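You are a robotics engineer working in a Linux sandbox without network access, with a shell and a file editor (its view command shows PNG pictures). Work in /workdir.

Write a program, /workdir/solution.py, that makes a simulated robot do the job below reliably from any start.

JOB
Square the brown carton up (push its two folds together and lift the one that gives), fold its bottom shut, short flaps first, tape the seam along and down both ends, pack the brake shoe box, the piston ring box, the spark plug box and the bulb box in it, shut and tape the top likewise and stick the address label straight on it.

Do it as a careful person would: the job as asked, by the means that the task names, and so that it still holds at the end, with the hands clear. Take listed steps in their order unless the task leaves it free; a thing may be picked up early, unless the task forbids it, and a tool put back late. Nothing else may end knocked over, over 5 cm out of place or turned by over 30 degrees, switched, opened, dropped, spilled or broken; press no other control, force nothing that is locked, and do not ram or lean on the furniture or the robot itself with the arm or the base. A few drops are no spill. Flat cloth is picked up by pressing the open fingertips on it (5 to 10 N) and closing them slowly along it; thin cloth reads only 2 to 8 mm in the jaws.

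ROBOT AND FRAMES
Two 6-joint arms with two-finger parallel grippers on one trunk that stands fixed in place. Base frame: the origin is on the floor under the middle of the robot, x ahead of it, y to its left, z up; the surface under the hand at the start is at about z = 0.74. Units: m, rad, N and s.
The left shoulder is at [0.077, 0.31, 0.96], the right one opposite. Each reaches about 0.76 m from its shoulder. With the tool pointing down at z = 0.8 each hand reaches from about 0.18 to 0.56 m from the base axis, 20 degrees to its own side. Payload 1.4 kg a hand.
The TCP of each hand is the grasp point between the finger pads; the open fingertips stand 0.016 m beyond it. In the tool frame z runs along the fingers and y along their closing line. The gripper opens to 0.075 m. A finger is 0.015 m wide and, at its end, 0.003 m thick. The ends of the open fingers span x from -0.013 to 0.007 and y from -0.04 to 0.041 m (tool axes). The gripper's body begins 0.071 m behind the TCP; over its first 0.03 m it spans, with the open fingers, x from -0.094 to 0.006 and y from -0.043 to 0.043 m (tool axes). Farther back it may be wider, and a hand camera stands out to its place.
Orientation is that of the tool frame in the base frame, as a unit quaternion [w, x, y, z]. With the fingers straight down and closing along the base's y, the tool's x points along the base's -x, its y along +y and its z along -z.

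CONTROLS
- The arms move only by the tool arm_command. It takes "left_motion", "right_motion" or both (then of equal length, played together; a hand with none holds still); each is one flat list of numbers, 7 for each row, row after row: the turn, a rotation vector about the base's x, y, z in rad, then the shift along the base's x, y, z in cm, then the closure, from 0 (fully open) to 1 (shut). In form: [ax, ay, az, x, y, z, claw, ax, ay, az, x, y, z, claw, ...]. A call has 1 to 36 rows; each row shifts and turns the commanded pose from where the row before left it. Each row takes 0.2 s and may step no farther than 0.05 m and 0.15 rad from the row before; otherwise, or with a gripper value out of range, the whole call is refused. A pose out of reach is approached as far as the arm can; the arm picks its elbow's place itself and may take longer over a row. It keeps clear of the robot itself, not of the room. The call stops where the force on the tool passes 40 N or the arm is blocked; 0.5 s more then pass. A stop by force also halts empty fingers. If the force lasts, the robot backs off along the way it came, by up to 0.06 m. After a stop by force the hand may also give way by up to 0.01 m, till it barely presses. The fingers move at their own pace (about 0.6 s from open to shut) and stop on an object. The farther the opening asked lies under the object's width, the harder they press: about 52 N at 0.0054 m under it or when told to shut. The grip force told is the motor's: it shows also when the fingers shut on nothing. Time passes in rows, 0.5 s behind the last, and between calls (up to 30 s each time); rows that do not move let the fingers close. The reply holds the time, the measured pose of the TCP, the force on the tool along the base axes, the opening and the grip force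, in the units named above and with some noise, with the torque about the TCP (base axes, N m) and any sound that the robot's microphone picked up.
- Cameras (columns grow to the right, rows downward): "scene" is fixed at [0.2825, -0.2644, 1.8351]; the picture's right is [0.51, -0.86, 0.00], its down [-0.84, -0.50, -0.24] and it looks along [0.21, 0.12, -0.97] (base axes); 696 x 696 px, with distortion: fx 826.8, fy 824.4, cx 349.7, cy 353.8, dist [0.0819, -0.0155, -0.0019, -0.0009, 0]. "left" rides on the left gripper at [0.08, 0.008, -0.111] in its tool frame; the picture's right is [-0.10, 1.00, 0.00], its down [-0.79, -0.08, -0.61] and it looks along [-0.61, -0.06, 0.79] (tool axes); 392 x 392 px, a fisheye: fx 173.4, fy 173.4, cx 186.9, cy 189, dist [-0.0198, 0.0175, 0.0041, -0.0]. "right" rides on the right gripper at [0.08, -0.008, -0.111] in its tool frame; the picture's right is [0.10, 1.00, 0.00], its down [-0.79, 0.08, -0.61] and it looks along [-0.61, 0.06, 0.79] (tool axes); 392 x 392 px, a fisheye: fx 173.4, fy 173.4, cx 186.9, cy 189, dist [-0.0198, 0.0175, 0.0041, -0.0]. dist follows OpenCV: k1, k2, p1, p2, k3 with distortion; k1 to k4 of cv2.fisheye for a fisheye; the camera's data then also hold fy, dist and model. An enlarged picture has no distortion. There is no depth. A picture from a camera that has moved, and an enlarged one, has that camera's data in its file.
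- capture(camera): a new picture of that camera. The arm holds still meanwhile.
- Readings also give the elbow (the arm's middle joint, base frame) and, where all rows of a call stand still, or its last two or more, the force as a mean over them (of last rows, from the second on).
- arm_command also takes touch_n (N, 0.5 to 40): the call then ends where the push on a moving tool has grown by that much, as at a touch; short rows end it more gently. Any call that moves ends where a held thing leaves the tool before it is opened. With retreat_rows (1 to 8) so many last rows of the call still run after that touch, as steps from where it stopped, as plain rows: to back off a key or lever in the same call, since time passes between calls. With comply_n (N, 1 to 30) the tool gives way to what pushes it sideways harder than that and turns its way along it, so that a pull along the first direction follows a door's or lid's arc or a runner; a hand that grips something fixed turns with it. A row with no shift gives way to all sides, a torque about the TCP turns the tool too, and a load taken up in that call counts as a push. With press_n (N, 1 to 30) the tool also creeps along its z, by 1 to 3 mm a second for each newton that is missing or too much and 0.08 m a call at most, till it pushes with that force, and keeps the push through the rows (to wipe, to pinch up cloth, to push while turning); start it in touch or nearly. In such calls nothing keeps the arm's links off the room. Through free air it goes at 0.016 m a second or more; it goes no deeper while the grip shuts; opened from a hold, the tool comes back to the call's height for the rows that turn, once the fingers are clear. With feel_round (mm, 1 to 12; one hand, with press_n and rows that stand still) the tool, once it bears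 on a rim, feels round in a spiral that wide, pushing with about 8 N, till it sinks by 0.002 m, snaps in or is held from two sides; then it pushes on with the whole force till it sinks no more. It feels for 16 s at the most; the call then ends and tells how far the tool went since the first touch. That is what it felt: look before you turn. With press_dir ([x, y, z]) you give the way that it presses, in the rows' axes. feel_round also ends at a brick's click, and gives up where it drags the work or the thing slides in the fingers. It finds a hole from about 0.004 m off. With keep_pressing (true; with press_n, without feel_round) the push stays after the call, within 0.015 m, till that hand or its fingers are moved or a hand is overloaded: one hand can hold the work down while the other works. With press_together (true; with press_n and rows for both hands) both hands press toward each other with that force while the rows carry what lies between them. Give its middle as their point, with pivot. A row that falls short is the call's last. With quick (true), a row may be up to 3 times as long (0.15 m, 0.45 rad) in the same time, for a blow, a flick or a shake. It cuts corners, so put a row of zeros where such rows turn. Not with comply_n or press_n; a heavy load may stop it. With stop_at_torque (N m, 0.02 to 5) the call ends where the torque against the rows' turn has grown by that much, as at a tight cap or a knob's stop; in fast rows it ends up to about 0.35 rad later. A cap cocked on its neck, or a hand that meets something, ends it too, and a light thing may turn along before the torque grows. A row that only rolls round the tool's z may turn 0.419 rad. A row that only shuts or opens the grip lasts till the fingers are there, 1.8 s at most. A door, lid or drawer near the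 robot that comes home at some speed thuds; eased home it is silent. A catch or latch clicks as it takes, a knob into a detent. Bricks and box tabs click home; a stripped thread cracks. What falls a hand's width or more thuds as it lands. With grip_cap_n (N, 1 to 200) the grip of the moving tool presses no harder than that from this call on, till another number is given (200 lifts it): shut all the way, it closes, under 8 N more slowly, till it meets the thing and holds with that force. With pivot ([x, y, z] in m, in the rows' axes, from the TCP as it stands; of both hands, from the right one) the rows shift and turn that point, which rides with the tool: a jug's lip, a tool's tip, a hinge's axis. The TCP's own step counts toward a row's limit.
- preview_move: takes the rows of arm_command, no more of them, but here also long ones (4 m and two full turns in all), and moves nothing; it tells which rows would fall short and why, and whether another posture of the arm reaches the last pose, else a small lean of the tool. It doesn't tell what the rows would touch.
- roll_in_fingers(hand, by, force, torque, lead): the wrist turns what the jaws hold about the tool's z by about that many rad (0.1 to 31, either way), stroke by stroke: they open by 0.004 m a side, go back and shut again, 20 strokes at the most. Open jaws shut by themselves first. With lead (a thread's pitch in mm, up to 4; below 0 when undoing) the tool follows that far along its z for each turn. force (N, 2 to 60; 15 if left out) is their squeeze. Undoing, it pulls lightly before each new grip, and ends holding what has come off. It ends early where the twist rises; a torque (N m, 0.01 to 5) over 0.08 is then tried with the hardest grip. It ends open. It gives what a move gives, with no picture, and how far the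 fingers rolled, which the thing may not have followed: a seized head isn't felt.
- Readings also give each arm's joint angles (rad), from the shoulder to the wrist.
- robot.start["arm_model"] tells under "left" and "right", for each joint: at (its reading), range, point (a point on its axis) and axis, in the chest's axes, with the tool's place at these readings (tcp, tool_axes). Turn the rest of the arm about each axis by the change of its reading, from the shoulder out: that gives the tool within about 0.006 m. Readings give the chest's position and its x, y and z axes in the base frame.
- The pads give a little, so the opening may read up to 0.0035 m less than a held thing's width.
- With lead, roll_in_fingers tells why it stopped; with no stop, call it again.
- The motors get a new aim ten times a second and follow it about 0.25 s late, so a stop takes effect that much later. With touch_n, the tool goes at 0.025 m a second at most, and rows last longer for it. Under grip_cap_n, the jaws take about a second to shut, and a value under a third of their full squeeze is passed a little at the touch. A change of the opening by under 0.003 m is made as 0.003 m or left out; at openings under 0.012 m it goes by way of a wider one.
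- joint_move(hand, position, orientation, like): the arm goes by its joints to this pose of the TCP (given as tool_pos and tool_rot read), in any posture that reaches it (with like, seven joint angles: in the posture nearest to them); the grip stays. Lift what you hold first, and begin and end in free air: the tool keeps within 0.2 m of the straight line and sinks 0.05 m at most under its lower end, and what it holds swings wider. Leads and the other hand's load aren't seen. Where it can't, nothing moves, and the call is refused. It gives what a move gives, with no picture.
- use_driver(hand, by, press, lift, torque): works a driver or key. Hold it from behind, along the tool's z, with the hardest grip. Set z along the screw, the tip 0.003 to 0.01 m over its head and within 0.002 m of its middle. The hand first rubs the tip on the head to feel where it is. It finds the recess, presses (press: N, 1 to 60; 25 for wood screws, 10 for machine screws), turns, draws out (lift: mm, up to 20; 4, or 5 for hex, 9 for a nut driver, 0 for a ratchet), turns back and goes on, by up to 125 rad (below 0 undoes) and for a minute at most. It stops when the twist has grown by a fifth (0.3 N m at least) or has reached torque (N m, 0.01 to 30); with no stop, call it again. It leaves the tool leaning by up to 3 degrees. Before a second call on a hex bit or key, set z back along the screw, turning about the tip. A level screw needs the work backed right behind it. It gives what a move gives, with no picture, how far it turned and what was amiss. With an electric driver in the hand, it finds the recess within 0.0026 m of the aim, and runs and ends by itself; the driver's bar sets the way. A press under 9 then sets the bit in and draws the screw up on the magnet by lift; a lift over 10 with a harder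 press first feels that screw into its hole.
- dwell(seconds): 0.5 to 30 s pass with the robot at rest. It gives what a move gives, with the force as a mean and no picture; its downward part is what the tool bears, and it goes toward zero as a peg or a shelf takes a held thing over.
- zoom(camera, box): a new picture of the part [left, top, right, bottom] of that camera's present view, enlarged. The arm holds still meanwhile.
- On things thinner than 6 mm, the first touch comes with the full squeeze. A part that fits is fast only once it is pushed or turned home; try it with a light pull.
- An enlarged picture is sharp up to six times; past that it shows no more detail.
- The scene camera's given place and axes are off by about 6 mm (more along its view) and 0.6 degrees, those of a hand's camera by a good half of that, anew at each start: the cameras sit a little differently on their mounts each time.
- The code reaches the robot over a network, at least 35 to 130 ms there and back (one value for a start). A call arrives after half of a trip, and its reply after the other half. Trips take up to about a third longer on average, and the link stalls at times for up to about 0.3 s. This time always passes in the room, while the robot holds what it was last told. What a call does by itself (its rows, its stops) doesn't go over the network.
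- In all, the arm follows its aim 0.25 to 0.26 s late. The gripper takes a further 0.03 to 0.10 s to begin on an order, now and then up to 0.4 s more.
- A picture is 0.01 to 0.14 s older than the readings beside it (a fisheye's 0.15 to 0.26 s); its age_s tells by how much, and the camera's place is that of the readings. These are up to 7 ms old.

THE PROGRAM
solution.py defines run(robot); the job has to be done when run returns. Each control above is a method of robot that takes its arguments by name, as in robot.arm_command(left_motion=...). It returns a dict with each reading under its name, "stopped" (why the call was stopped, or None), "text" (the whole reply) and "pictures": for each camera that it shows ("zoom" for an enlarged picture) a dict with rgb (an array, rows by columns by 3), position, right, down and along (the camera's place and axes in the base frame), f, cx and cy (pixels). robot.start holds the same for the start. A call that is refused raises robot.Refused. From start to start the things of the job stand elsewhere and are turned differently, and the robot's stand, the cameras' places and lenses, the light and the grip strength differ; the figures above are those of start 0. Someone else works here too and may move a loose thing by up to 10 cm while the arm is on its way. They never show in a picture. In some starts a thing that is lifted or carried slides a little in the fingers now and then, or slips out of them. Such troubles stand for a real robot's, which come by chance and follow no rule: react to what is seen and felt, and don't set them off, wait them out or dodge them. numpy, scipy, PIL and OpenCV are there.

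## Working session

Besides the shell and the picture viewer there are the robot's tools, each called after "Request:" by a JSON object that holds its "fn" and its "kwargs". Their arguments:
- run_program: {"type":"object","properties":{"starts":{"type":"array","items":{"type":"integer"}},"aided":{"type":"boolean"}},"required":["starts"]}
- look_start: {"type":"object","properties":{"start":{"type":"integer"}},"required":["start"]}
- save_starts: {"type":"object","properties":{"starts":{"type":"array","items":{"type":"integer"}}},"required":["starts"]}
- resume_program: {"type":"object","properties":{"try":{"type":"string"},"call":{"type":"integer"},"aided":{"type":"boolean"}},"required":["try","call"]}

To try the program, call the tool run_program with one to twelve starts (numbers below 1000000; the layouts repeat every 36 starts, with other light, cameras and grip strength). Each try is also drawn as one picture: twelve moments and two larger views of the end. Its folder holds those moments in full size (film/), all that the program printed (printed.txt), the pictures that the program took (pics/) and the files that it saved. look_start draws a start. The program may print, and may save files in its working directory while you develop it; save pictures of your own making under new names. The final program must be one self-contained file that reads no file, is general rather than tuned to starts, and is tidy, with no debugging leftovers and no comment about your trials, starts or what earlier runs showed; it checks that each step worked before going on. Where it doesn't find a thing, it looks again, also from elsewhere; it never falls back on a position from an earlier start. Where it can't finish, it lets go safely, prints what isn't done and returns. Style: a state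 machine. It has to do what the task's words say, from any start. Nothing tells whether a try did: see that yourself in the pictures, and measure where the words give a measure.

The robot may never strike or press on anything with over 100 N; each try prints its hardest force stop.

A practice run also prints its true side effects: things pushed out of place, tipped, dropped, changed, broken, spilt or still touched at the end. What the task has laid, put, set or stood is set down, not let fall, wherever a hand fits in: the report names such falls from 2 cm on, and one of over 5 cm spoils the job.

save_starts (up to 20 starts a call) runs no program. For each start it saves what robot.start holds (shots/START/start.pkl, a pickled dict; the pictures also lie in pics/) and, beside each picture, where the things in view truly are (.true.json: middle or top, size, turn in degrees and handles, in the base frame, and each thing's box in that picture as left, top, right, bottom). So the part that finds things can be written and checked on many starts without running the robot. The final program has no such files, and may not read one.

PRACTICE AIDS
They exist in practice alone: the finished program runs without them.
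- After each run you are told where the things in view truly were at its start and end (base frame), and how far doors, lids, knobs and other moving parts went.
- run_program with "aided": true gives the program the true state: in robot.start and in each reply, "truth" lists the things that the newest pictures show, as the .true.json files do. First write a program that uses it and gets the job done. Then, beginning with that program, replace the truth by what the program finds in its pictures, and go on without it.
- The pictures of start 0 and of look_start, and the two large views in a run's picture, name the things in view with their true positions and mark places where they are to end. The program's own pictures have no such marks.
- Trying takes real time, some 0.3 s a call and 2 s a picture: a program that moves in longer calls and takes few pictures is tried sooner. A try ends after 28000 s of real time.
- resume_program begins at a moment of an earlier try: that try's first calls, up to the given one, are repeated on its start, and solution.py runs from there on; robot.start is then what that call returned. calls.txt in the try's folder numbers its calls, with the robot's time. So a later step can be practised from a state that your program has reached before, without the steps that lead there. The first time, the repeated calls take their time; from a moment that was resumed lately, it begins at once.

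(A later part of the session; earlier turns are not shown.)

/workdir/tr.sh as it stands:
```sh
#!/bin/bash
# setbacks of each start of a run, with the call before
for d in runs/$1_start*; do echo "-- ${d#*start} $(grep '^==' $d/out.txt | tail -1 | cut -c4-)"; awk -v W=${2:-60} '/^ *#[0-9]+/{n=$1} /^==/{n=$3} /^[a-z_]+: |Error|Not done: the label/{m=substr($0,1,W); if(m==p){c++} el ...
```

```bash
cd /workdir && cat job.py
```

```text
from eye import *

# --------------------------------------------------------------------------
# The job
# --------------------------------------------------------------------------
CREASE_SETS = 8               # seconds for which a crease is held bent
SQUARE_ENOUGH = 14            # degrees
LABEL_DROOP = 15              # degrees by which it hangs below the line of the fingers
PACKING_TILTS = (20, 28)
ROOM = 0.1                    # the carton needs the table up to this y
SPRUNG_OPEN = {'left': 85, 'right': 85, 'near': 52, 'far': 52}      # flaps that were folded and let go
SIDE_STEPS = vec(0, -14, 14, -28, 28, -42, 42) / 1000
SQUEEZE_LEANS = ((33, 25), (40, 20), (33, 30))
LOOKOUTS = {'left': ((0.3, 0.33, 0.95, 0, 20), (0.36, 0.14, 1.08, -30, 30), (0.48, 0.28, 0.98, 0, 45)),
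            'right': ((0.35, -0.55, 0.92, -30, 20), (0.33, -0.42, 1.06, 0, 25), (0.46, -0.6, 0.97, -30, 40),
                      (0.36, -0.16, 1.08, 30, 30))}
MOST_SETBACKS = 7             # in one state
MOST_STEPS = 90               # in all
WEIGHTS = {'brake shoe box': 2.5, 'piston ring box': 0.5, 'spark plug box': 0.5, 'bulb box': 0.3}


class Job:
    """A state machine: each state is a method that does one step, checks it and names the next state."""

    def __init__(self, arms, eye):
        self.arms, self.eye = arms, eye
        self.left, self.right = self.hands = arms.hands
        self.state = 'calibrate'
        self.things = {}              # what stands on the table beside the carton, by name
        self.carton = None
        self.view = None              # the last picture of it
        self.guesses = []             # other states in which the last step may have left it
        self.held = None              # the hand, what it holds, where that was and how it is held
        self.gun_home = None
        self.packed = {}
        self.setbacks = 0             # in the present state
        self.strokes = 0              # of tape, two to a seam
        self.aside = 0.0              # how far beside the seam the roller has to be aimed

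    def run(self):
        for _ in range(MOST_STEPS):
            try:
                if self.setbacks and self.carton:
                    self.look()
                self.state, self.setbacks = getattr(self, self.state)(), 0
            except (Trouble, self.arms.robot.Refused) as trouble:
                print('%s: %s' % (self.state, trouble))
                self.setbacks += 1
                self.let_go()
            if not self.state:
                return
            if self.setbacks > MOST_SETBACKS:
                break
        self.let_go()
        print('Not done: the step "%s" and those after it.' % self.state)

    def let_go(self):
        """Stops pressing, puts back what is held and takes the hands out of the way."""
        for _ in range(3):
            with suppress(Trouble, self.arms.robot.Refused):
                for hand in self.hands:
                    self.withdraw(hand)
                    self.arms.anchor(hand)
                if self.held:
                    self.put_back(*self.held)
                self.park()
                return

    def withdraw(self, hand):
        holding = self.held and self.held[0] is hand and (hand.width > 0.012 or self.held[1] == 'label')
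        if self.held and self.held[0] is hand and not holding:
            self.released(hand)
        hand.trim = 0 * hand.trim
        here = Aim(hand.point(), hand.R, hand.aim.grip if holding else min(hand.aim.grip, closure(hand.width + 0.012)))
        self.arms.go(hand, here, hold=2)
        ways = [here.by(np.outer((0.3, 0.6, 1), 0.06 * unit(way))) for way in (Z, -hand.R[:, 2], Z - hand.R[:, 2], Z + hand.side * Y)]
        best = max(ways, key=lambda way: scores(hand, way.point - way.R @ TIP, np.array([way.R] * 3), self.obstacles(), hand.width).sum())
        self.arms.go(hand, best.but(point=best.point[-1]), speed=0.05)

    def released(self, hand):
        self.held, hand.load, hand.carried = None, (0.0, ZERO), NOTHING

    def put_back(self, hand, name, there, way):
        if name == 'gun':
            return self.lay_gun(there, way)
        if name == 'label':
            return self.return_label(there, way)
        aim = way.at(there.centre, way.yaw, there.centre[2] - there.size[2] / 2)
        self.arms.travel(hand, aim.by(0.06 * Z, grip=SHUT), self.obstacles())
        self.set_down(hand, name, way, aim)
        self.things[name] = there
        self.arms.shift(hand, 0.07 * Z)

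    # ---- shared ----------------------------------------------------------
    def others(self, *but):
        return [block for name, block in self.things.items() if name not in but]

    def obstacles(self, *but):
        return self.others(*but) + (self.carton.blocks() if self.carton else [])

    def park(self, *hands):
        for hand in hands or self.hands:
            rests = resting(hand)
            rest = min(rests, key=lambda aim: self.eye.hiding(hand, aim) + 0.015 * rests.index(aim))
            if norm(hand.point() - rest.point) > 0.03:
                self.arms.travel(hand, rest, self.obstacles())

    def seek(self, name, find, view=None):
        """Looks for a thing from above; where it does not show, the hands look for it from nearer by."""
        found = find(view or self.eye.view())
        for hand in (self.right,) if name == 'tape gun' else self.hands:
            for x, y, z, azimuth, tilt in LOOKOUTS[hand.name]:
                aim = Aim(vec(x, y, z), tool(azimuth, tilt), OPEN)
                if not found and hand.gaps(hand.angles(aim), self.obstacles(), 0.075) > 0.02:
                    self.arms.travel(hand, aim, self.obstacles())
                    found = find(self.eye.view(hand))
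            if not found or name != 'tape gun':
                self.park(hand)
        if not found:
            raise Trouble('the %s is nowhere to be seen' % name)
        return found

    def locate(self, names, view):
        for name in names:
            self.things[name] = self.seek(name, lambda view: self.eye.item(view, name, self.carton), view)

    def glance(self):
        """Where the carton is, with the hands left where they are."""
        self.view = self.eye.view(around=self.carton.c * (1, 1, 0) + 0.85 * Z)
        return self.eye.carton(self.view, self.carton, *self.guesses)

    def look(self):
        """Parks the hands and looks at the carton."""
        self.park()
        self.carton = self.glance() or self.seek(
            'carton', lambda view: self.eye.carton_anywhere(view, self.carton, *self.guesses))
        self.guesses = []
        return self.carton

    def approach(self, aims_for):
        """Brings the hands to their aims beside the carton, and again if it has been moved meanwhile."""
        for _ in range(3):
            before = self.carton
            for hand, aim in zip(self.hands, aims_for(before)):
                if aim is not None:
                    self.arms.travel(hand, aim.but(push=ZERO), self.obstacles())
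            now = self.glance()
            if now and norm(now.c - before.c) < 0.015 and abs(now.yaw - before.yaw) < 5:
                return before
            self.carton = now or before
            self.look()
        raise Trouble('the carton does not stay in its place')

    def spot(self, x, y):
        """A place near this one where the carton can turn clear of the table's edge and the label."""
        def cost(xy):
            gap = min(self.things[name].distance(vec(*xy, self.things[name].centre[2])) for name in ('label', 'feeder'))
            return norm(xy - (x, y)) + 3 * max(0, 0.18 - gap)

        least = min(max(self.eye.edges[0] + 0.1, x - 0.025), x)
        return min((vec(u, v) for u in np.linspace(least, x, 4) for v in np.linspace(y - 0.05, y, 6)), key=cost)

    def work_pose(self, upright):
        x = np.clip(self.eye.edges[0] + 0.105, 0.385, 0.45)
        y = np.interp(x, (0.41, 0.45), (-0.075, -0.04) if upright else (-0.11, -0.06))
        return self.spot(x, y), 19 if upright else np.interp(x, (0.41, 0.45), (15, 18))

    # ---- items -----------------------------------------------------------
    def pick(self, hand, name, choose):
        """Takes an item with the grasp that choose gives for it."""
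        for _ in range(3):
            item = self.things[name]
            grasp = choose(item)
            self.arms.travel(hand, grasp.pick.by(0.055 * Z), self.obstacles())
            self.arms.settle(hand)
            self.things[name] = self.eye.item_again(self.eye.view(hand), name, item)
            if not self.things[name]:
                del self.things[name]
                raise Trouble('the %s is gone from its place' % name)
            shift = self.things[name].centre - item.centre
            if norm(shift) < 0.02 and abs(wrap(bearing(self.things[name].R[:, 0]) - bearing(item.R[:, 0]), 180)) < 10:
                break
        else:
            raise Trouble('the %s does not stay in its place' % name)
        self.arms.go(hand, grasp.pick.by(shift + 0.03 * Z), grasp.pick.by(shift), speed=0.06)
        self.arms.settle(hand)
        self.arms.grip(hand, SHUT, grip_cap_n=25)
        hand.trim = 0 * hand.trim
        self.check_held(hand, name, grasp.width)
        self.held = hand, name, self.things.pop(name), grasp
        hand.load, hand.carried = (WEIGHTS[name], ZERO), grasp.balls()
        self.arms.shift(hand, 0.07 * Z)
        self.check_held(hand, name, grasp.width)
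        return grasp

    def check_held(self, hand, name, width):
        if abs(hand.width - width) > 0.009:
            raise Trouble('the %s is not in the %s hand' % (name, hand.name))

    def set_down(self, hand, name, grasp, aim):
        """Lowers the held item until it stands, and lets go of it."""
        self.check_held(hand, name, grasp.width)
        self.arms.go(hand, aim.by(0.012 * Z, grip=SHUT), speed=0.08)
        self.arms.learn(hand)
        self.arms.go(hand, aim.but(grip=SHUT, push=-(2 + hand.load[0]) * Z), speed=0.03, hold=1)
        height = hand.point(ZERO)[2] - aim.point[2]
        self.released(hand)
        self.arms.go(hand, aim.by(height * Z, grip=closure(grasp.width + 0.009)), hold=3)
        hand.trim = 0 * hand.trim
        return height

    def shelf(self, hand, name, item):
        """The best grasp of an item, with a free place where the hand can put it for the left hand to take."""
        blocks, (near, left) = self.others(name), self.eye.edges
        flat = self.carton.blocks()
        rows = np.arange(0.13, left - 0.03, 0.0125) if hand is self.left else np.arange(-0.15, 0.1, 0.025)
        places = [(vec(x, y, TABLE), blocks + flat) for x in np.arange(near + 0.045, 0.58, 0.02) for y in rows]
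        if hand is self.right:
            places += [(self.carton.c + k * self.carton.a + 2 * CARD * Z, blocks) for k in (0.07, 0.02)]
        options = []
        for (point, near_by), swing in product(places, (0, 20, -20, 40, -40)):
            way = point - self.left.base
            there = lying(point, bearing(way) + swing, item.size, point[2])
            rim = there.centre + (np.array(list(product((-0.5, 0, 0.5), (-0.5, 0.5), (0,)))) * item.size) @ there.R.T
            gap = min(block.distance(rim).min() for block in near_by)
            margin = min(rim[:, 0].min() - near, left - 0.01 - rim[:, 1].max())
            if gap > 0.012 and margin > 0 and (hand is self.right or rim[:, 1].min() > ROOM + 0.008):
                options.append((abs(norm(way[:2]) - 0.36) + abs(swing) / 400 + 3 * max(0, 0.04 - gap)
                                + 4 * max(0, 0.02 - margin) - 0.4 * point[1], there))
        options = [there for _, there in sorted(options, key=lambda pair: pair[0])]
        if hand is self.right:
            options = [there for there in options if norm(there.centre - hand.base) < 0.55]
            options = (there for there in options if grasps(self.left, there, blocks + flat, (10, 25)))
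        else:
            names = [name] + [other for other in ITEMS if other != name and self.ready(other, self.things)]
            options = (there for there in options[:200] if all(self.ready(other, {**self.things, name: there}) for other in names))
        options = list(islice(options, 25))
        best = (-np.inf, None, None)
        for merit, grasp in grasps(hand, item, blocks, (0, 9, 18, 27, 36, 44, 50, 54), SKEWS, (0, 12, -12), (0, -0.3, -0.44))[:30]:
            if merit < best[0]:
                break
            for rank, (there, half) in enumerate(product(options, (0, 180))):
                aim = grasp.at(there.centre, bearing(there.R[:, 0]) + half, there.centre[2] - item.size[2] / 2)
                if merit - rank / 200 > best[0] and ease(hand, [aim, aim.by(0.07 * Z)], blocks) > 0.4:
                    best = merit - rank / 200, grasp, (aim, there)
        return best

    def packing_grasps(self, name, things):
        gone = list(ITEMS)[:list(ITEMS).index(name) + 1]
        return grasps(self.left, things[name], [block for other, block in things.items() if other not in gone], PACKING_TILTS)

    def ready(self, name, things):
        """Whether an item lies out of the carton's way, and so that the left hand can take it when its turn comes."""
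        item = things.get(name)
        return (item is not None and item.centre[1] - abs(item.R[1, :2]) @ item.size[:2] / 2 > ROOM
                and any(merit > 0.2 for merit, _ in self.packing_grasps(name, things)))

    def shelve(self, name):
        """Moves an item to the left, or to between the hands first if only the right hand reaches it."""
        first = self.things[name]
        plans = {hand: self.shelf(hand, name, first) for hand in self.hands
                 if hand is self.left or first.centre[1] < 0.15 and isinstance(self.carton, Tube)}
        hand = max(plans, key=lambda hand: plans[hand][0] - 0.6 * (hand is self.right))

        def choose(item):
            if item is not first:
                plans[hand] = self.shelf(hand, name, item)
            if plans[hand][1] is None:
                raise Trouble('the %s is out of reach' % name)
            return plans[hand][1]

        self.park(hand.other)
        grasp = self.pick(hand, name, choose)
        aim, there = plans[hand][2]
        self.arms.travel(hand, aim.by(0.06 * Z, grip=SHUT), self.obstacles())
        self.set_down(hand, name, grasp, aim)
        self.things[name] = there
        self.arms.shift(hand, 0.07 * Z)

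    # ---- the gun ---------------------------------------------------------
    def lift_gun(self, grip):
        hand = self.right
        for _ in range(3):
            gun = self.things['gun']
            if ease(hand, [on_handle(gun, grip)]) < 0.15:
                return False
            self.arms.travel(hand, on_handle(gun, grip).by(0.06 * Z), self.obstacles())
            self.arms.settle(hand)
            self.things['gun'] = self.eye.gun(self.eye.view(hand)) or self.seek('tape gun', self.eye.gun)
            if norm(on_handle(self.things['gun'], grip).point - on_handle(gun, grip).point) < 0.02:
< truncated lines 292-594 >
...> box.angle['near']), rate=25)
            arms.go(right, right.aim.by(0.08 * Z, push=ZERO))
        box.angle.update(near=72, left=90, right=90)
        arms.go(left, rolled(72), rate=25)
        arms.travel(right, shove_near(box, 72).by(0.04 * Z, push=ZERO), self.obstacles())
        arms.go(right, shove_near(box, 72), speed=0.04)
        arms.go(left, left.aim.by(0.004 * Z, push=ZERO, twist=ZERO, grip=closure(0.016)), hold=2)
        arms.shift(left, -0.07 * left.aim.R[:, 2])
        arms.go(right, shove_near(box, 90).but(push=-18 * Z), speed=0.04)
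        if right.point()[2] > box.rim + 0.016:
            raise Trouble('the near flap does not go down')
        box.angle.update(near=90)

    def fold_far(self):
        """The left hand draws the far flap down, while the right one keeps the carton from following."""
        arms, left, right, box = self.arms, self.left, self.right, self.carton
        press, landed = right.aim, right.point()
        beyond = hook_far(box, min(box.angle['far'], 0)).by(0.035 * box.f, push=ZERO)
        arms.travel(left, beyond.by(0.05 * Z), self.obstacles(), beyond)
        for angle in (12, 22, 32, 45, 60, 75):
            hook = hook_far(box, angle)
            hook.push = hook.push * (angle > box.angle['far'])
            press = press.by(0.6 * (landed - right.point()) * (1, 1, 0))
            arms.move(hook, press.but(push=press.push - hook.push * (1, 1, 0)), speed=0.05)
            left.trim = left.trim * (0.4 if angle > 40 else 1)
            arms.learn(left, gain=0.6)
        left.trim = 0 * left.trim
        box.angle.update(far=90)
        arms.move(hold_seam(box), press.but(point=landed), speed=0.04)
        astray = abs((left.point() - box.c - right.point() + landed) @ box.f)
        arms.go(right, right.aim.by(0.05 * Z, push=ZERO))
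        if astray > 0.028 or left.point()[2] > box.rim + 0.016:
            raise Trouble('the left hand does not hold both long flaps down')

    def long_flaps(self):
        if self.carton.angle['near'] > 70:
            self.carton.angle = {side: min(angle, SPRUNG_OPEN[side]) for side, angle in self.carton.angle.items()}
            self.look()
        self.fold_near()
        self.fold_far()
        self.park(self.right)
        return 'tape'

    def roll_along(self, path, push):
        """Presses the roller on and rolls it; tells how often the tape ripped, and how early the roller touched."""
        arms, hand, hold = self.arms, self.right, self.left.aim
        away, first = -unit(push), path[0]
        arms.go(hand, first.by(0.035 * away), first.by(0.022 * away), speed=0.08)
        arms.learn(hand)
        before = arms.rips
        arms.go(hand, first.by(-0.02 * away), speed=0.04)
        early = (hand.point(first.at) - first.point) @ away
        for aim in path:
            arms.move(hold.but(push=hold.push - push * (0.55, 0.55, 0)), aim.by(early * away, push=push), speed=0.04)
            if arms.rips == before and norm(aim.point - first.point) > 0.06:
                break
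        arms.move(hold, [hand.aim.but(push=ZERO), hand.aim.by(0.035 * away, push=ZERO)], speed=0.08)
        print('  rips',arms.rips-before,'early %.3f'%early,gs(arms) if 'red tape gun' in arms.T else '')
        self.check_held(hand, 'tape gun', HANDLE_WIDTH)
        return arms.rips - before, early

    def lay_tape(self, path, push, enough):
        """Tape comes off the roll only on the seam, so the roller tries further aside till it is heard all the way."""
        def beside(aside):
            return [aim.by(aside * self.carton.f) for aim in path]

        for aside in self.aside + SIDE_STEPS:
            rips, early = self.roll_along(beside(aside), push)
            if rips:
                break
        else:
            raise Trouble('the tape does not take')
        self.aside = aside
        for nudged in (aside + 0.006, aside - 0.006):
            if rips < enough:
                rips, early = self.roll_along(beside(nudged), push)
                self.aside = nudged if rips >= enough else aside
        return early

    def stroke(self):
        """Tapes up the right end, and along the seam to past its middle."""
        arms, hand, box = self.arms, self.right, self.carton
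        wall = -OUTSIDE[1] / 2 - ROLLER_RADIUS
        arms.travel(hand, roller(box, wall - 0.04, -0.066, -60), self.obstacles())
        wall -= self.lay_tape([roller(box, wall, height, -60).by(0.004 * box.f) for height in np.linspace(-0.066, 0, 8)],
                              7 * box.a, 3)
        arms.go(hand, roller(box, wall - 0.025, 0.045, -50), speed=0.08, rate=25)
        self.lay_tape([roller(box, wall + along, ROLLER_RADIUS, -40) for along in np.linspace(0.03, 0.165, 8)], -7 * Z, 5)
        arms.go(hand, roller(box, 0.022, 0.064, -40), roller(box, -0.19, 0.064, -40))

    def tape(self):
        """One stroke of the gun, while the left hand holds the lid."""
        arms, left = self.arms, self.left
        if left.aim.push[2] == 0:
            if max(self.eye.taped(self.view, self.carton)) < 0.4:
                return 'long_flaps'
            hold = hold_seam(self.approach(lambda box: (hold_seam(box).by(0.03 * Z), None)))
            arms.go(left, hold.but(push=ZERO), hold, speed=0.08)
        hold = left.aim
        self.carton = self.glance() or self.carton
        self.take_gun()
        self.stroke()
        self.lay_gun(GUN_REST, TAPE_GRIP)
        arms.go(left, hold.but(push=ZERO), hold.by(0.05 * Z, push=ZERO))
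        box = self.look()
        here, beyond = self.eye.taped(self.view, box) > 0.85
        if not here:
            raise Trouble('the tape is not on the seam')
        self.strokes += 1
        return 'turn' if not beyond else 'gun_back' if self.packed else 'tip'

    def gun_back(self):
        for _ in range(3):
            gun = self.things['gun'] = self.seek('tape gun', self.eye.gun)
            if norm(gun.centre - self.gun_home.centre) < 0.025 and gun.R[:, 0] @ self.gun_home.R[:, 0] > cos(12):
                return 'label'
            self.carry_gun(self.gun_home)
            self.park(self.right)
        raise Trouble('the tape gun is not back in its place')

    def turn_to(self, xy, yaw):
        """Turns and shifts the shut carton between the hands."""
        arms = self.arms
        for _ in range(6):
            turn = wrap(yaw - self.carton.yaw + 60) - 60
            if abs(turn) < 5 and norm(self.carton.c[:2] - xy) < 0.018:
                self.carton = self.carton.moved(self.carton.c, wrap(self.carton.yaw, 180))
                return
            plan = []

            def beside(aim, height):
                return aim.by(height * Z - 0.025 * unit(aim.push), push=ZERO)

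            def above(box):
                plan[:] = turning(self.hands, box, xy, wrap(yaw - box.yaw + 60) - 60, self.others())
                if plan[0] < -0.1:
                    raise Trouble('the corners of the carton are out of reach')
                return beside(plan[1][0], 0.045), beside(plan[2][0], 0.045)

            self.approach(above)
            _, left, right, there = plan
            arms.move(beside(left[0], 0), beside(right[0], 0), speed=0.08)
            arms.move(left[0], right[0], speed=0.04)
            self.guesses = [there]
            arms.move(left[1:], right[1:], speed=0.07, rate=25, hold=1)
            self.carton, self.guesses = there, [self.carton]
            arms.move(*([beside(aims[-1], 0), beside(aims[-1], 0.045)] for aims in (left, right)), speed=0.08)
            self.look()
        raise Trouble('the carton does not turn')

    def tipping_spot(self):
        x = np.clip(self.eye.edges[0] + 0.1, 0.41, 0.45)
        return self.spot(x, np.interp(x, (0.42, 0.45), (-0.11, -0.09)))

    def turn(self):
        """Brings the other end of the seam to the right."""
        xy, yaw = self.work_pose(True) if self.packed else (self.tipping_spot(), 5)
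        self.turn_to(xy, 180 + yaw)
        return 'tape'

    def tip(self):
        """Tips the carton forward on to a long wall, its open end toward the robot."""
        arms = self.arms
        if isinstance(self.carton, Tube):
            return 'right_up'
        self.turn_to(self.tipping_spot(), 5)
        forward = min(0.065, 0.48 - self.carton.c[0])

        def beside(box, out, up):
            return [tipping(hand, box, forward)[0].by(out * hand.side * box.a - 0.02 * box.f + up * Z) for hand in self.hands]

        box = self.approach(lambda box: beside(box, 0.04, 0.02))
        arms.move(*beside(box, 0.02, 0))
        arms.learn(*self.hands)
        paths = {hand: tipping(hand, box, forward) for hand in self.hands}
        arms.move(*(aims[0].by(0.012 * hand.side * box.a) for hand, aims in paths.items()), speed=0.04)
        held = [[aim.by(0.002 * hand.side * box.a, push=0.3 * Z - 5 * hand.side * box.a) for aim in aims]
                for hand, aims in paths.items()]
        arms.move(*(aims[0] for aims in held), speed=0.03)
        self.guesses = [Tube(box.c + forward * box.f, box.yaw, 90, shut=True)]
        arms.move(*(aims[1:] for aims in held), speed=0.05, rate=25)
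        self.carton, self.guesses = self.guesses[0], [box]
        arms.move(*([aims[-1], aims[-1].by(0.025 * hand.side * box.a + 0.02 * Z)] for hand, aims in paths.items()), speed=0.05)
        for hand in self.hands:
            hand.trim = 0 * hand.trim
        if not isinstance(self.look(), Tube):
            raise Trouble('the carton has not tipped')
        return 'right_up'

    def right_up(self):
        if isinstance(self.carton, Tube):
            self.roll(self.carton, Box(*self.work_pose(True), UPRIGHT), OUTSIDE[2] / 2)
        return 'pack'

    def pack(self):
        """Two items side by side, and the light ones on top of them."""
        hand, names = self.left, [name for name in ITEMS if name not in self.packed]
        if not names:
            return 'short_flaps'
        name = names[0]
        box = self.look()
        if name not in self.things and self.eye.inside(self.view, name, box):
            self.packed[name] = 0, 0, TABLE
            return 'pack'
        self.locate(names, self.eye.view())

        def choose(item):
            rated = self.packing_grasps(name, {**self.things, name: item})
            if not rated:
                raise Trouble('the %s cannot be taken as it lies' % name)
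            return max(rated, key=lambda pair: pair[0] + 3 * min(0.3, room(pair[1])[0]))[1]

        def room(grasp):
            return max((ease(hand, entry(grasp, self.carton, along, 0, TABLE + 2 * CARD), self.carton.blocks()), along)
                       for along in (-0.01, -0.02, -0.03, -0.04, -0.05))

        if not self.packing_grasps(name, self.things):
            self.shelve(name)
            return 'pack'
        grasp = self.pick(hand, name, choose)
        box, along = self.carton, room(grasp)[1]
        row = -0.037 if len(self.packed) % 2 == 0 else 0.037
        below = [place for place in self.packed.values() if place[0] == row]
        along, under = below[0][1:] if below else (along, TABLE + 2 * CARD)
        over, *down, aim = entry(grasp, box, along, row, under)
        self.arms.travel(hand, over, self.obstacles(), speed=0.15)
        self.check_held(hand, name, grasp.width)
        self.arms.learn(hand)
        self.arms.go(hand, *down, speed=0.08)
        height = self.set_down(hand, name, grasp, aim)
        self.packed[name] = row, along, under + height + grasp.size[2]
        self.arms.go(hand, *(step.but(grip=hand.aim.grip) for step in down[::-1] + [over]), speed=0.1)
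        return 'pack'

    def label(self):
        """The left hand lays the label on the lid, and lets go of it once the right hand has pressed it on."""
        arms, left, right = self.arms, self.left, self.right
        self.look()
        home, grip = self.take_label()
        hover = lay_label(label_place(self.carton), grip)[0]
        arms.travel(left, hover.by(0.035 * Z), self.obstacles(), speed=0.15)
        arms.go(left, hover, speed=0.04)
        arms.settle(left)
        self.carton = self.glance() or self.carton
        way = left.R @ grip.T @ rot(Y, LABEL_DROOP)
        hanging = Block(left.point() + (LABEL_FREE - LABEL[0] / 2) * way[:, 0], LABEL, way)
        seen = self.eye.label_near(self.view, hanging)
        print('  hanging',seen and mm(seen.centre-hanging.centre),seen and '%.0f'%(place_of(seen)[2]-place_of(hanging)[2]))
        if not seen and self.eye.label_near(self.eye.view(around=home.centre), home):
            self.released(left)
            raise Trouble('the label is still on its feeder')
        place, seen = label_place(self.carton), seen or hanging
        back = rot(Z, place_of(hanging)[2] - place_of(seen)[2])
        aims = [aim.but(point=place.centre + back @ (aim.point - place.centre + hanging.centre - seen.centre), R=back @ aim.R)
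                for aim in lay_label(place, grip)]
        arms.go(left, *aims[:2], speed=0.04)
        arms.learn(left)
        self.released(left)
        self.things['label'], self.state = place, 'smooth'
        arms.go(left, *aims[2:], speed=0.04, hold=1)
        arms.travel(right, dab(place, 0.04).by(0.03 * Z), self.obstacles())
        arms.go(right, *dabbing(place, 0.04), dab(place, 0.04).by(0.012 * Z), *dabbing(place, 0.01), speed=0.06, hold=2)
        left.trim = 0 * left.trim
        arms.go(left, aims[-1].by(0.003 * Z, grip=closure(0.009)), hold=3)
        arms.go(left, left.aim.by(-0.035 * place.R[:, 0]), left.aim.by(-0.07 * place.R[:, 0] + 0.04 * Z), speed=0.04)
        arms.go(right, right.aim.by(0.03 * Z, push=ZERO))
        return 'smooth'

    def smooth(self):
        """Strokes the label from its middle outward while the left hand holds the carton."""
        arms, place = self.arms, label_place(self.carton)
        hold = hold_corner(self.carton)
        arms.travel(self.left, hold.by(0.03 * Z, push=ZERO), self.obstacles())
        arms.go(self.left, hold.but(push=ZERO), hold, speed=0.08)
        arms.travel(self.right, dab(place, 0).by(0.02 * Z), self.obstacles())
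        arms.go(self.right, *dabbing(place, -0.038), dab(place, -0.038).by(0.012 * Z), speed=0.06)
        for across, end in product((0, 0.025, -0.025), (-0.048, 0.048)):
            push = np.sign(end) * 3 * place.R[:, 0] - 6 * Z
            arms.go(self.right, *dabbing(place, -end / 5, across), dab(place, end, across, push), dab(place, end, across, -5 * Z),
                    dab(place, end, across).by(0.012 * Z), speed=0.06)
        arms.move(*([hand.aim.but(push=ZERO), hand.aim.by(0.05 * Z, push=ZERO)] for hand in self.hands))
        place = label_place(self.look())
        seen = self.eye.label_near(self.view, place)
        if not seen or abs(wrap(place_of(seen)[2] - place_of(place)[2], 90)) > 8:
            print('Not done: the label is not straight on the carton.')
        return None


def run(robot):
    arms = Arms(robot)
    Job(arms, Eye(arms)).run()
```

```bash
cd /workdir && ./tr.sh 107 200
```

```text
-- 0 end #716 t1528
-- 1 end #854 t1781
#477 pack: a move was cut short: stopped in row 5 (left hand): arm was blocked (hand on something outside); commanded pose is now m; #537 pack: a move was cut short: stopped in row 4 (left hand): force on tool passed its limit at 40 N (readings are from after 
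-- 11 end #788 t1698
#210 long_flaps: a move was cut short: stopped in row 2 (left hand): arm was blocked (hand on something outside); commanded pose is now m x2
-- 14 end #754 t1632
-- 15 pack #641 t1264 r36
#233 long_flaps: a move was cut short: stopped in row 2 (left hand): arm was blocked (hand on something outside); commanded pose is now m; #245 long_flaps: left hand does not hold both long flaps down x2; #333 tape: a move was cut short: stopped in row 5 (right hand): held thing left tool; commanded pose is now measured one; #540 pack: a move was cut short: stopped in row 6 (left hand): arm was blocked (hand on something outside); commanded pose is now m; #565 pack: a move was cut short: stopped in row 2 (left hand): arm was blocked (hand on something outside); commanded pose is now m; #586 pack: a move was cut short: stopped in row 6 (left hand): force on tool passed its limit at 43 N (readings are from after ; #611 pack: a move was cut short: stopped in row 2 (left hand): force on tool passed its limit at 44 N (readings are from after ; #632 pack: a move was cut short: stopped in row 6 (left hand): force on tool passed its limit at 43 N (readings are from after 
-- 17 end #705 t1573
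#126 square: carton does not open
-- 18 end #708 t1491
-- 2 end #775 t1588
#450 pack: a move was cut short: stopped in row 5 (left hand): arm was blocked (hand on something outside); commanded pose is now m
-- 21 end #754 t1714
-- 23 end #862 t1859
#103 clear: a move was cut short: stopped in row 3 (left hand): held thing left tool; commanded pose is now measured one; #592 short_flaps: a short flap has sprung back
-- 6 short_flaps #470 t1141 r30
#144 clear: a move was cut short: stopped in row 6 (left hand): force on tool passed its limit at 42 N (readings are from after ; #244 short_flaps: a move was cut short: stopped in row 3 (right hand): force on tool passed its limit at 41 N (readings are from after the; #296 short_flaps: carton does not stay in its place x4
-- 9 tape #371 t850 r24
#306 tape: a move was cut short: stopped in row 1 (right hand): held thing left tool; commanded pose is now measured one; #323 tape: tape gun is out of reach x4
```

```bash
cd /workdir && sed -n 290,596p job.py
```

```text
            if norm(on_handle(self.things['gun'], grip).point - on_handle(gun, grip).point) < 0.02:
                break
        else:
            raise Trouble('the tape gun does not stay in its place')
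        aim = on_handle(self.things['gun'], grip)
        self.arms.go(hand, aim.by(0.04 * Z), aim, speed=0.06)
        self.arms.settle(hand)
        self.arms.grip(hand, SHUT, grip_cap_n=200)
        hand.trim = 0 * hand.trim
        self.check_held(hand, 'tape gun', HANDLE_WIDTH)
        self.gun_home = self.gun_home or self.things['gun']
        self.held = hand, 'gun', self.things.pop('gun'), grip
        hand.load = 3.5, grip.T @ (0.03 * X - HANDLE)
        hand.carried = np.array([[*(grip.T @ (centre - HANDLE)), radius] for centre, radius in GUN_BALLS])
        self.arms.shift(hand, 0.06 * Z)
        self.check_held(hand, 'tape gun', HANDLE_WIDTH)
        return True

    def lay_gun(self, gun, grip):
        hand, aim = self.right, on_handle(gun, grip).but(grip=SHUT)
        self.arms.travel(hand, aim.by(0.05 * Z), self.obstacles())
        self.arms.settle(hand)
        self.arms.go(hand, aim, speed=0.04)
        self.released(hand)
        self.arms.go(hand, aim, hold=1)
        self.arms.grip(hand, closure(0.06))
        hand.trim = 0 * hand.trim
        self.things['gun'] = gun
        self.arms.shift(hand, 0.07 * Z)

    def take_gun(self):
        """The grip for taping can be had only where the gun lies turned to the left."""
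        if 'gun' not in self.things:
            self.things['gun'] = self.seek('tape gun', self.eye.gun)
        for _ in range(3):
            if self.lift_gun(TAPE_GRIP):
                return
            self.carry_gun(GUN_REST)
        raise Trouble('the tape gun cannot be taken for taping')

    def carry_gun(self, there):
        def merit(grip):
            aims = [on_handle(gun, grip).by(up * Z) for gun in (self.things['gun'], there) for up in (0, 0.06)]
            return min(ease(self.right, aims), 0.7)

        grip = max(CARRY_GRIPS, key=merit)
        if not self.lift_gun(grip):
            raise Trouble('the tape gun is out of reach')
        self.lay_gun(there, grip)

    # ---- the label -------------------------------------------------------
    def label_way(self, label):
        """The best way to hold the label for both peeling and laying: its merit, the pitch and the grip."""
        self.things.update(label=label, feeder=feeder(label))
        box, ways = self.carton, []
        blocks, under_lid = self.others('label', 'feeder') + box.blocks(), Block(box.c - 0.055 * Z, (SHORT, LONG, 0.1), box.R)
        for pitch, skew, flip in product((10, 15, 20, 25, 30), range(-20, 21, 10), (1, -1)):
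            grip = label_grip(skew, flip)
            merit = min(ease(self.left, peeling(label, pitch, grip), blocks),
                        ease(self.left, lay_label(label_place(box), grip), [under_lid]), 0.5)
            ways.append((merit - (pitch + abs(skew)) / 150, pitch, grip))
        return max(ways, key=lambda way: way[0])

    def take_label(self):
        """Peels the label off its feeder; tells where it lay and how it is held."""
        arms, hand = self.arms, self.left
        now = self.seek('label', self.eye.label)
        if self.label_way(now)[0] < 0.28:
            self.turn_to(vec(self.carton.c[0], -0.19), 10)
        for _ in range(3):
            label = now
            _, pitch, grip = self.label_way(label)
            before, pinch, *lifts = peeling(label, pitch, grip)
            arms.travel(hand, before, self.obstacles())
            arms.settle(hand)
            now = self.eye.label_near(self.eye.view(around=label.centre), label) or self.seek('label', self.eye.label)
            if norm(now.centre - label.centre) < 0.008:
                break
        else:
            raise Trouble('the label does not stay in its place')
        arms.go(hand, pinch, speed=0.04)
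        arms.settle(hand)
        hand.trim = 0 * hand.trim
        arms.grip(hand, SHUT, grip_cap_n=200)
        self.held = hand, 'label', self.things.pop('label'), (pitch, grip)
        arms.go(hand, *lifts, speed=0.04)
        hand.carried = np.array([[*(TIP + grip.T @ (ahead, 0, -ahead / 4)), 0.04] for ahead in (0.03, 0.07)])
        return label, grip

    def return_label(self, label, way):
        before, pinch, *lifts = peeling(label, *way)
        self.arms.travel(self.left, lifts[-1], self.obstacles(), speed=0.15)
        self.arms.go(self.left, *lifts[::-1], pinch.but(grip=SHUT), speed=0.04)
        self.released(self.left)
        self.things['label'] = label
        self.arms.grip(self.left, pinch.grip)
        self.arms.go(self.left, before, speed=0.04)

    # ---- states ----------------------------------------------------------
    def calibrate(self):
        """Each hand looks at the things from many postures; that shows where its fingers truly are."""
        self.things = {'all that lies about': Block((0.8, 0, TABLE), (1.2, 2, 0.17))}
        self.park()
        before, views = self.eye.overview(self.eye.view()), []
        if 'leaflet' in before:
            self.things['leaflet'] = before.pop('leaflet')
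        if len(before) < 2:
            raise Trouble('too few things are in view')
        middle = vec(*np.mean([place_of(thing)[:2] for thing in before.values()], axis=0), TABLE)
        for hand in self.hands:
            for aim in postures(hand, middle - (hand is self.right) * 0.08 * Y, self.others(), self.setbacks):
                self.arms.travel(hand, aim, self.others())
                views.append(self.eye.view(hand))
            self.park(hand)
        views.append(self.eye.view())
        after = self.eye.overview(views[-1])
        self.eye.calibrate(views, {name: after[name] for name in before if name in after
                                   and norm((place_of(after[name]) - place_of(before[name]))[:2]) < 0.003})
        return 'survey'

    def survey(self):
        view = self.eye.view()
        found = self.eye.overview(view)
        self.carton = found.pop('carton', None) or self.seek('carton', lambda view: self.eye.carton_anywhere(view, Tube(ZERO, 0, 2)))
        found['label'] = found.get('label') or self.seek('label', self.eye.label, view)
        self.things = {**found, 'feeder': feeder(found['label'])}
        self.things['gun'] = self.seek('tape gun', self.eye.gun, view)
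        return 'clear'

    def clear(self):
        """Makes room for the carton, and brings each item to where it can be taken for packing."""
        for _ in range(12):
            self.park()
            self.locate(ITEMS, self.eye.view())
            amiss = [name for name in ITEMS if not self.ready(name, self.things)]
            if not amiss:
                return 'square'
            self.shelve(min(amiss, key=lambda name: norm(self.things[name].centre - self.left.base)))
        raise Trouble('the items cannot be put in order')

    def bring_near(self):
        """Drags the flat carton to where both hands get at its folds with ease."""
        def merit(tube):
            aims = zip(beside_folds(tube, SQUEEZE_LEANS[0]), squeeze(tube, tube.angle, 0, SQUEEZE_LEANS[0]), squeeze(tube, 60, 0, (58, 0)))
            return min(ease(hand, [*its, its[1].by(0.025 * hand.side * tube.a)], self.others()) for hand, its in zip(self.hands, aims))

        def way(tube):
            return [dragging(hand, [tube.moved(tube.c + k * (goal.c - tube.c), tube.yaw + k * (goal.yaw - tube.yaw))
                                    for k in np.linspace(0, 1, 4)], self.others()) for hand in self.hands]

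        for _ in range(3):
            goal = max((self.carton.moved((max(x, self.eye.edges[0] + 0.08), y), -3)
                        for x, y in product((0.37, 0.4, 0.43), (-0.19, -0.16, -0.13, -0.1))),
                       key=lambda tube: merit(tube) - 0.8 * norm(tube.c - vec(0.42, -0.17, TABLE)))
            if self.carton.angle > 8 or self.carton.c[0] > 0.335 and merit(self.carton) > min(0.95, merit(goal) - 0.1):
                return
            paths = way(self.approach(lambda tube: [aims[0].by(0.04 * Z) for aims in way(tube)]))
            self.arms.move(*([aims[0].but(push=ZERO), aims[0]] for aims in paths), speed=0.05)
            self.guesses = [goal]
            self.arms.move(*([aim.but(push=aim.push + 3 * unit(aim.point - last.point)) for last, aim in zip(aims, aims[1:])]
                             for aims in paths), speed=0.06)
            self.arms.move(*([aims[-1], aims[-1].but(push=ZERO), aims[-1].by(0.05 * Z, push=ZERO)] for aims in paths))
            self.look()

    def open_up(self, tube, leans):
        """Pushes the right fold against a fingertip at the left one and lifts it; tells whether the carton has opened."""
        arms, first = self.arms, max(6, tube.angle)

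        def press(*steps, **options):
            pairs = [squeeze(tube, angle, force, leans) for angle, force in steps]
            arms.move(*map(list, zip(*pairs)), **{'speed': 0.04, **options})
            return norm(self.left.point() - self.right.point())

        left, right = squeeze(tube, tube.angle, 0, leans)
        arms.move(left.by(0.015 * Z, push=ZERO), right.by(0.015 * Z - 0.022 * tube.a, push=ZERO))
        arms.settle(*self.hands)
        arms.move(left, right.by(-0.022 * tube.a), speed=0.03, hold=1)
        arms.go(self.right, right.but(push=right.push + 5 * tube.a), speed=0.025)
        press((tube.angle, 9), speed=0.025, hold=1)
        if tube.angle > 25:
            return True
        before = press((first, 9), hold=1)
        press((first, 15), hold=2)
        press((first, 23), hold=2)
        press((first + 16, 18), speed=0.02)
        if before - press((first + 28, 10), hold=1) > 0.009 and norm(self.left.point() - left.point) < 0.018:
            return True
        press((first + 20, 8), (tube.angle, 6), (tube.angle, 0))
        arms.move(left.by(0.02 * Z, push=ZERO), right.by(0.02 * Z - 0.02 * tube.a, push=ZERO), speed=0.05)
        return False

    def square(self):
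        """Opens the carton between two fingertips, carries it to its place and bends it on till it stays open."""
        if abs(self.look().angle - 90) <= SQUARE_ENOUGH:
            return 'stand'
        self.bring_near()
        arms, leans = self.arms, SQUEEZE_LEANS[self.setbacks % len(SQUEEZE_LEANS)]
        goal = Tube((np.clip(self.eye.edges[0] + 0.12, 0.44, 0.47), -0.2), 0, 70)
        tube = self.approach(lambda tube: beside_folds(tube, leans))
        tube = tube.moved(tube.c + 0.005 * tube.a, tube.yaw)
        if not self.open_up(tube, leans):
            raise Trouble('the carton does not open')
        left, right = squeeze(tube, 60, 8, (58, 0))
        left_end, right_end = squeeze(goal, 60, 8, (58, 0))
        self.guesses = [Tube(tube.c, tube.yaw, 50), goal, Tube(goal.c, 0, 10), Tube(goal.c, 0, 120)]
        arms.move(left, right, speed=0.06, rate=20)
        arms.move([aim.by(0.012 * Z, push=aim.push * (1, 1, 0) + 2 * Z) for aim in (left, left_end)] + [left_end],
                  [right.by(0.012 * Z), right_end.by(0.012 * Z), right_end], speed=0.06, rate=20)

        arms.go(self.right, *(bend(goal, angle, 2.5, down) for angle, down in ((75, 2), (90, 3), (105, 4), (115, 5))),
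                speed=0.06, rate=25)
        arms.go(self.right, bend(goal, 115, 1, 6))
        arms.go(self.left, left_end.by(0.01 * goal.a + 0.005 * Z, push=ZERO), left_end.by(0.16 * goal.a + 0.1 * Z, push=ZERO))
        arms.go(self.right, bend(goal, 135, 1, 8), speed=0.04)
        arms.wait(CREASE_SETS)
        arms.go(self.right, *(bend(goal, angle, 0, down) for angle, down in ((130, 3), (115, 2), (100, 1), (82, 0))),
                speed=0.05, rate=25)
        arms.shift(self.right, 0.08 * Z - 0.03 * goal.a)
        self.carton, self.guesses = Tube(goal.c + 0.01 * goal.a, 0, 90), []
        if abs(self.look().angle - 90) > SQUARE_ENOUGH:
            raise Trouble('the carton does not stay square')
        return 'stand'

    def roll(self, tube, box, far_end):
        """Stands a lying carton up by its near upper flap."""
        arms, hand = self.arms, self.left

        def before(tube, way):
            return roll_up(tube, box, far_end, *way)[0].by(-0.06 * tube.f, grip=closure(0.04))

        def merit(way):
            aims = [before(tube, way)] + roll_up(tube, box, far_end, *way)
            apart = hand.apart(np.array([hand.angles(aim) for aim in aims]), self.right.q).min()
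            return min(ease(hand, aims), apart / 0.06 - 0.7, 0.6) - 3 * way[1] - abs(way[0] - 40) / 200

        arms.travel(self.right, resting(self.right)[2], self.obstacles())
        way, self.guesses = max(product((30, 40, 50, 60), (0, 0.03, 0.05)), key=merit), [box]
        tube = self.approach(lambda tube: (before(tube, way), None))
        aims = roll_up(tube, box, far_end, *way)
        arms.go(hand, aims[0].but(grip=closure(0.04)), speed=0.08)
        arms.grip(hand, SHUT, grip_cap_n=200)
        if not 0.001 < hand.width < 0.007:
            raise Trouble('the flap is not in the hand')
        arms.go(hand, *aims[1:], speed=0.08, rate=25)
        self.carton, self.guesses = box, [tube]
        arms.grip(hand, closure(0.03))
        arms.shift(hand, 0.02 * Z - 0.05 * hand.aim.R[:, 2])
        if not isinstance(self.look(), Box):
            raise Trouble('the carton has fallen back')

    def stand(self):
        if isinstance(self.carton, Tube):
            if abs(self.carton.angle - 90) > SQUARE_ENOUGH:
                return 'square'
            self.roll(self.carton, Box(*self.work_pose(False), UPSIDE_DOWN), WALL / 2 + FLAP)
        return 'short_flaps'

    def short_flaps(self):
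        """Both hands fold the short flaps in at once, so that their pushes cancel."""
        arms = self.arms

        def both(box, angle, off=0.0, up=0.0):
            return [fold_short(box, hand.name, angle).by(off * hand.side * box.a + up * Z) for hand in self.hands]

        first = min(self.carton.angle['left'], self.carton.angle['right'], 60)
        box = self.approach(lambda box: both(box, first, 0.03, 0.04))
        arms.move(*(aim.but(push=ZERO) for aim in both(box, first, 0.015)))
        arms.learn(*self.hands)
        arms.move(*(aim.but(push=ZERO) for aim in both(box, first)), speed=0.04)
        for angle in (15, 30, 50, 70, 90, 108) + ((122,) if not self.packed else ()):
            if angle > first:
                arms.move(*both(box, angle), speed=0.05)
                arms.learn(*self.hands)
        arms.wait(CREASE_SETS)
        for hand in self.hands:
            hand.trim = 0 * hand.trim
        arms.move(*([fold_short(box, hand.name, angle).by(up * Z, push=ZERO) for angle, up in ((95, 0), (70, 0.015), (60, 0.07))]
                    for hand in self.hands), speed=0.08)
        box.angle.update(left=70, right=70)
        box = self.look()
        if min(box.angle['left'], box.angle['right']) < 45:
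            raise Trouble('a short flap has sprung back')
        return 'long_flaps'

    def fold_near(self):
        """The right hand keeps the short flaps down till the near flap covers them, and then takes that flap over."""
        arms, left, right = self.arms, self.left, self.right
        bare = self.carton.angle['near'] < 35

        def before(box):
            aim = pinch_near(box, box.angle['near'])
            return aim.by(-0.06 * aim.R[:, 2], grip=closure(0.04))

        def rolled(angle):
            return pinch_near(box, angle).but(push=-3 * Z, twist=0.6 * spring('near', angle) * box.a)

        box = self.approach(lambda box: (before(box), bar(box).by(0.07 * Z) if bare else None))
        arms.go(left, pinch_near(box, box.angle['near']).but(grip=closure(0.04)), speed=0.08)
        arms.grip(left, SHUT, grip_cap_n=200)
        if not 0.001 < left.width < 0.007:
            raise Trouble('the near flap is not in the hand')
        if bare:
            arms.go(right, bar(box).but(push=-2 * Z), speed=0.04)
            arms.go(left, *(rolled(angle) for angle in (15, 35, 55) if angle > box.angle['near']), rate=25)
            arms.go(right, right.aim.by(0.08 * Z, push=ZERO))
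        box.angle.update(near=72, left=90, right=90)
        arms.go(left, rolled(72), rate=25)
```

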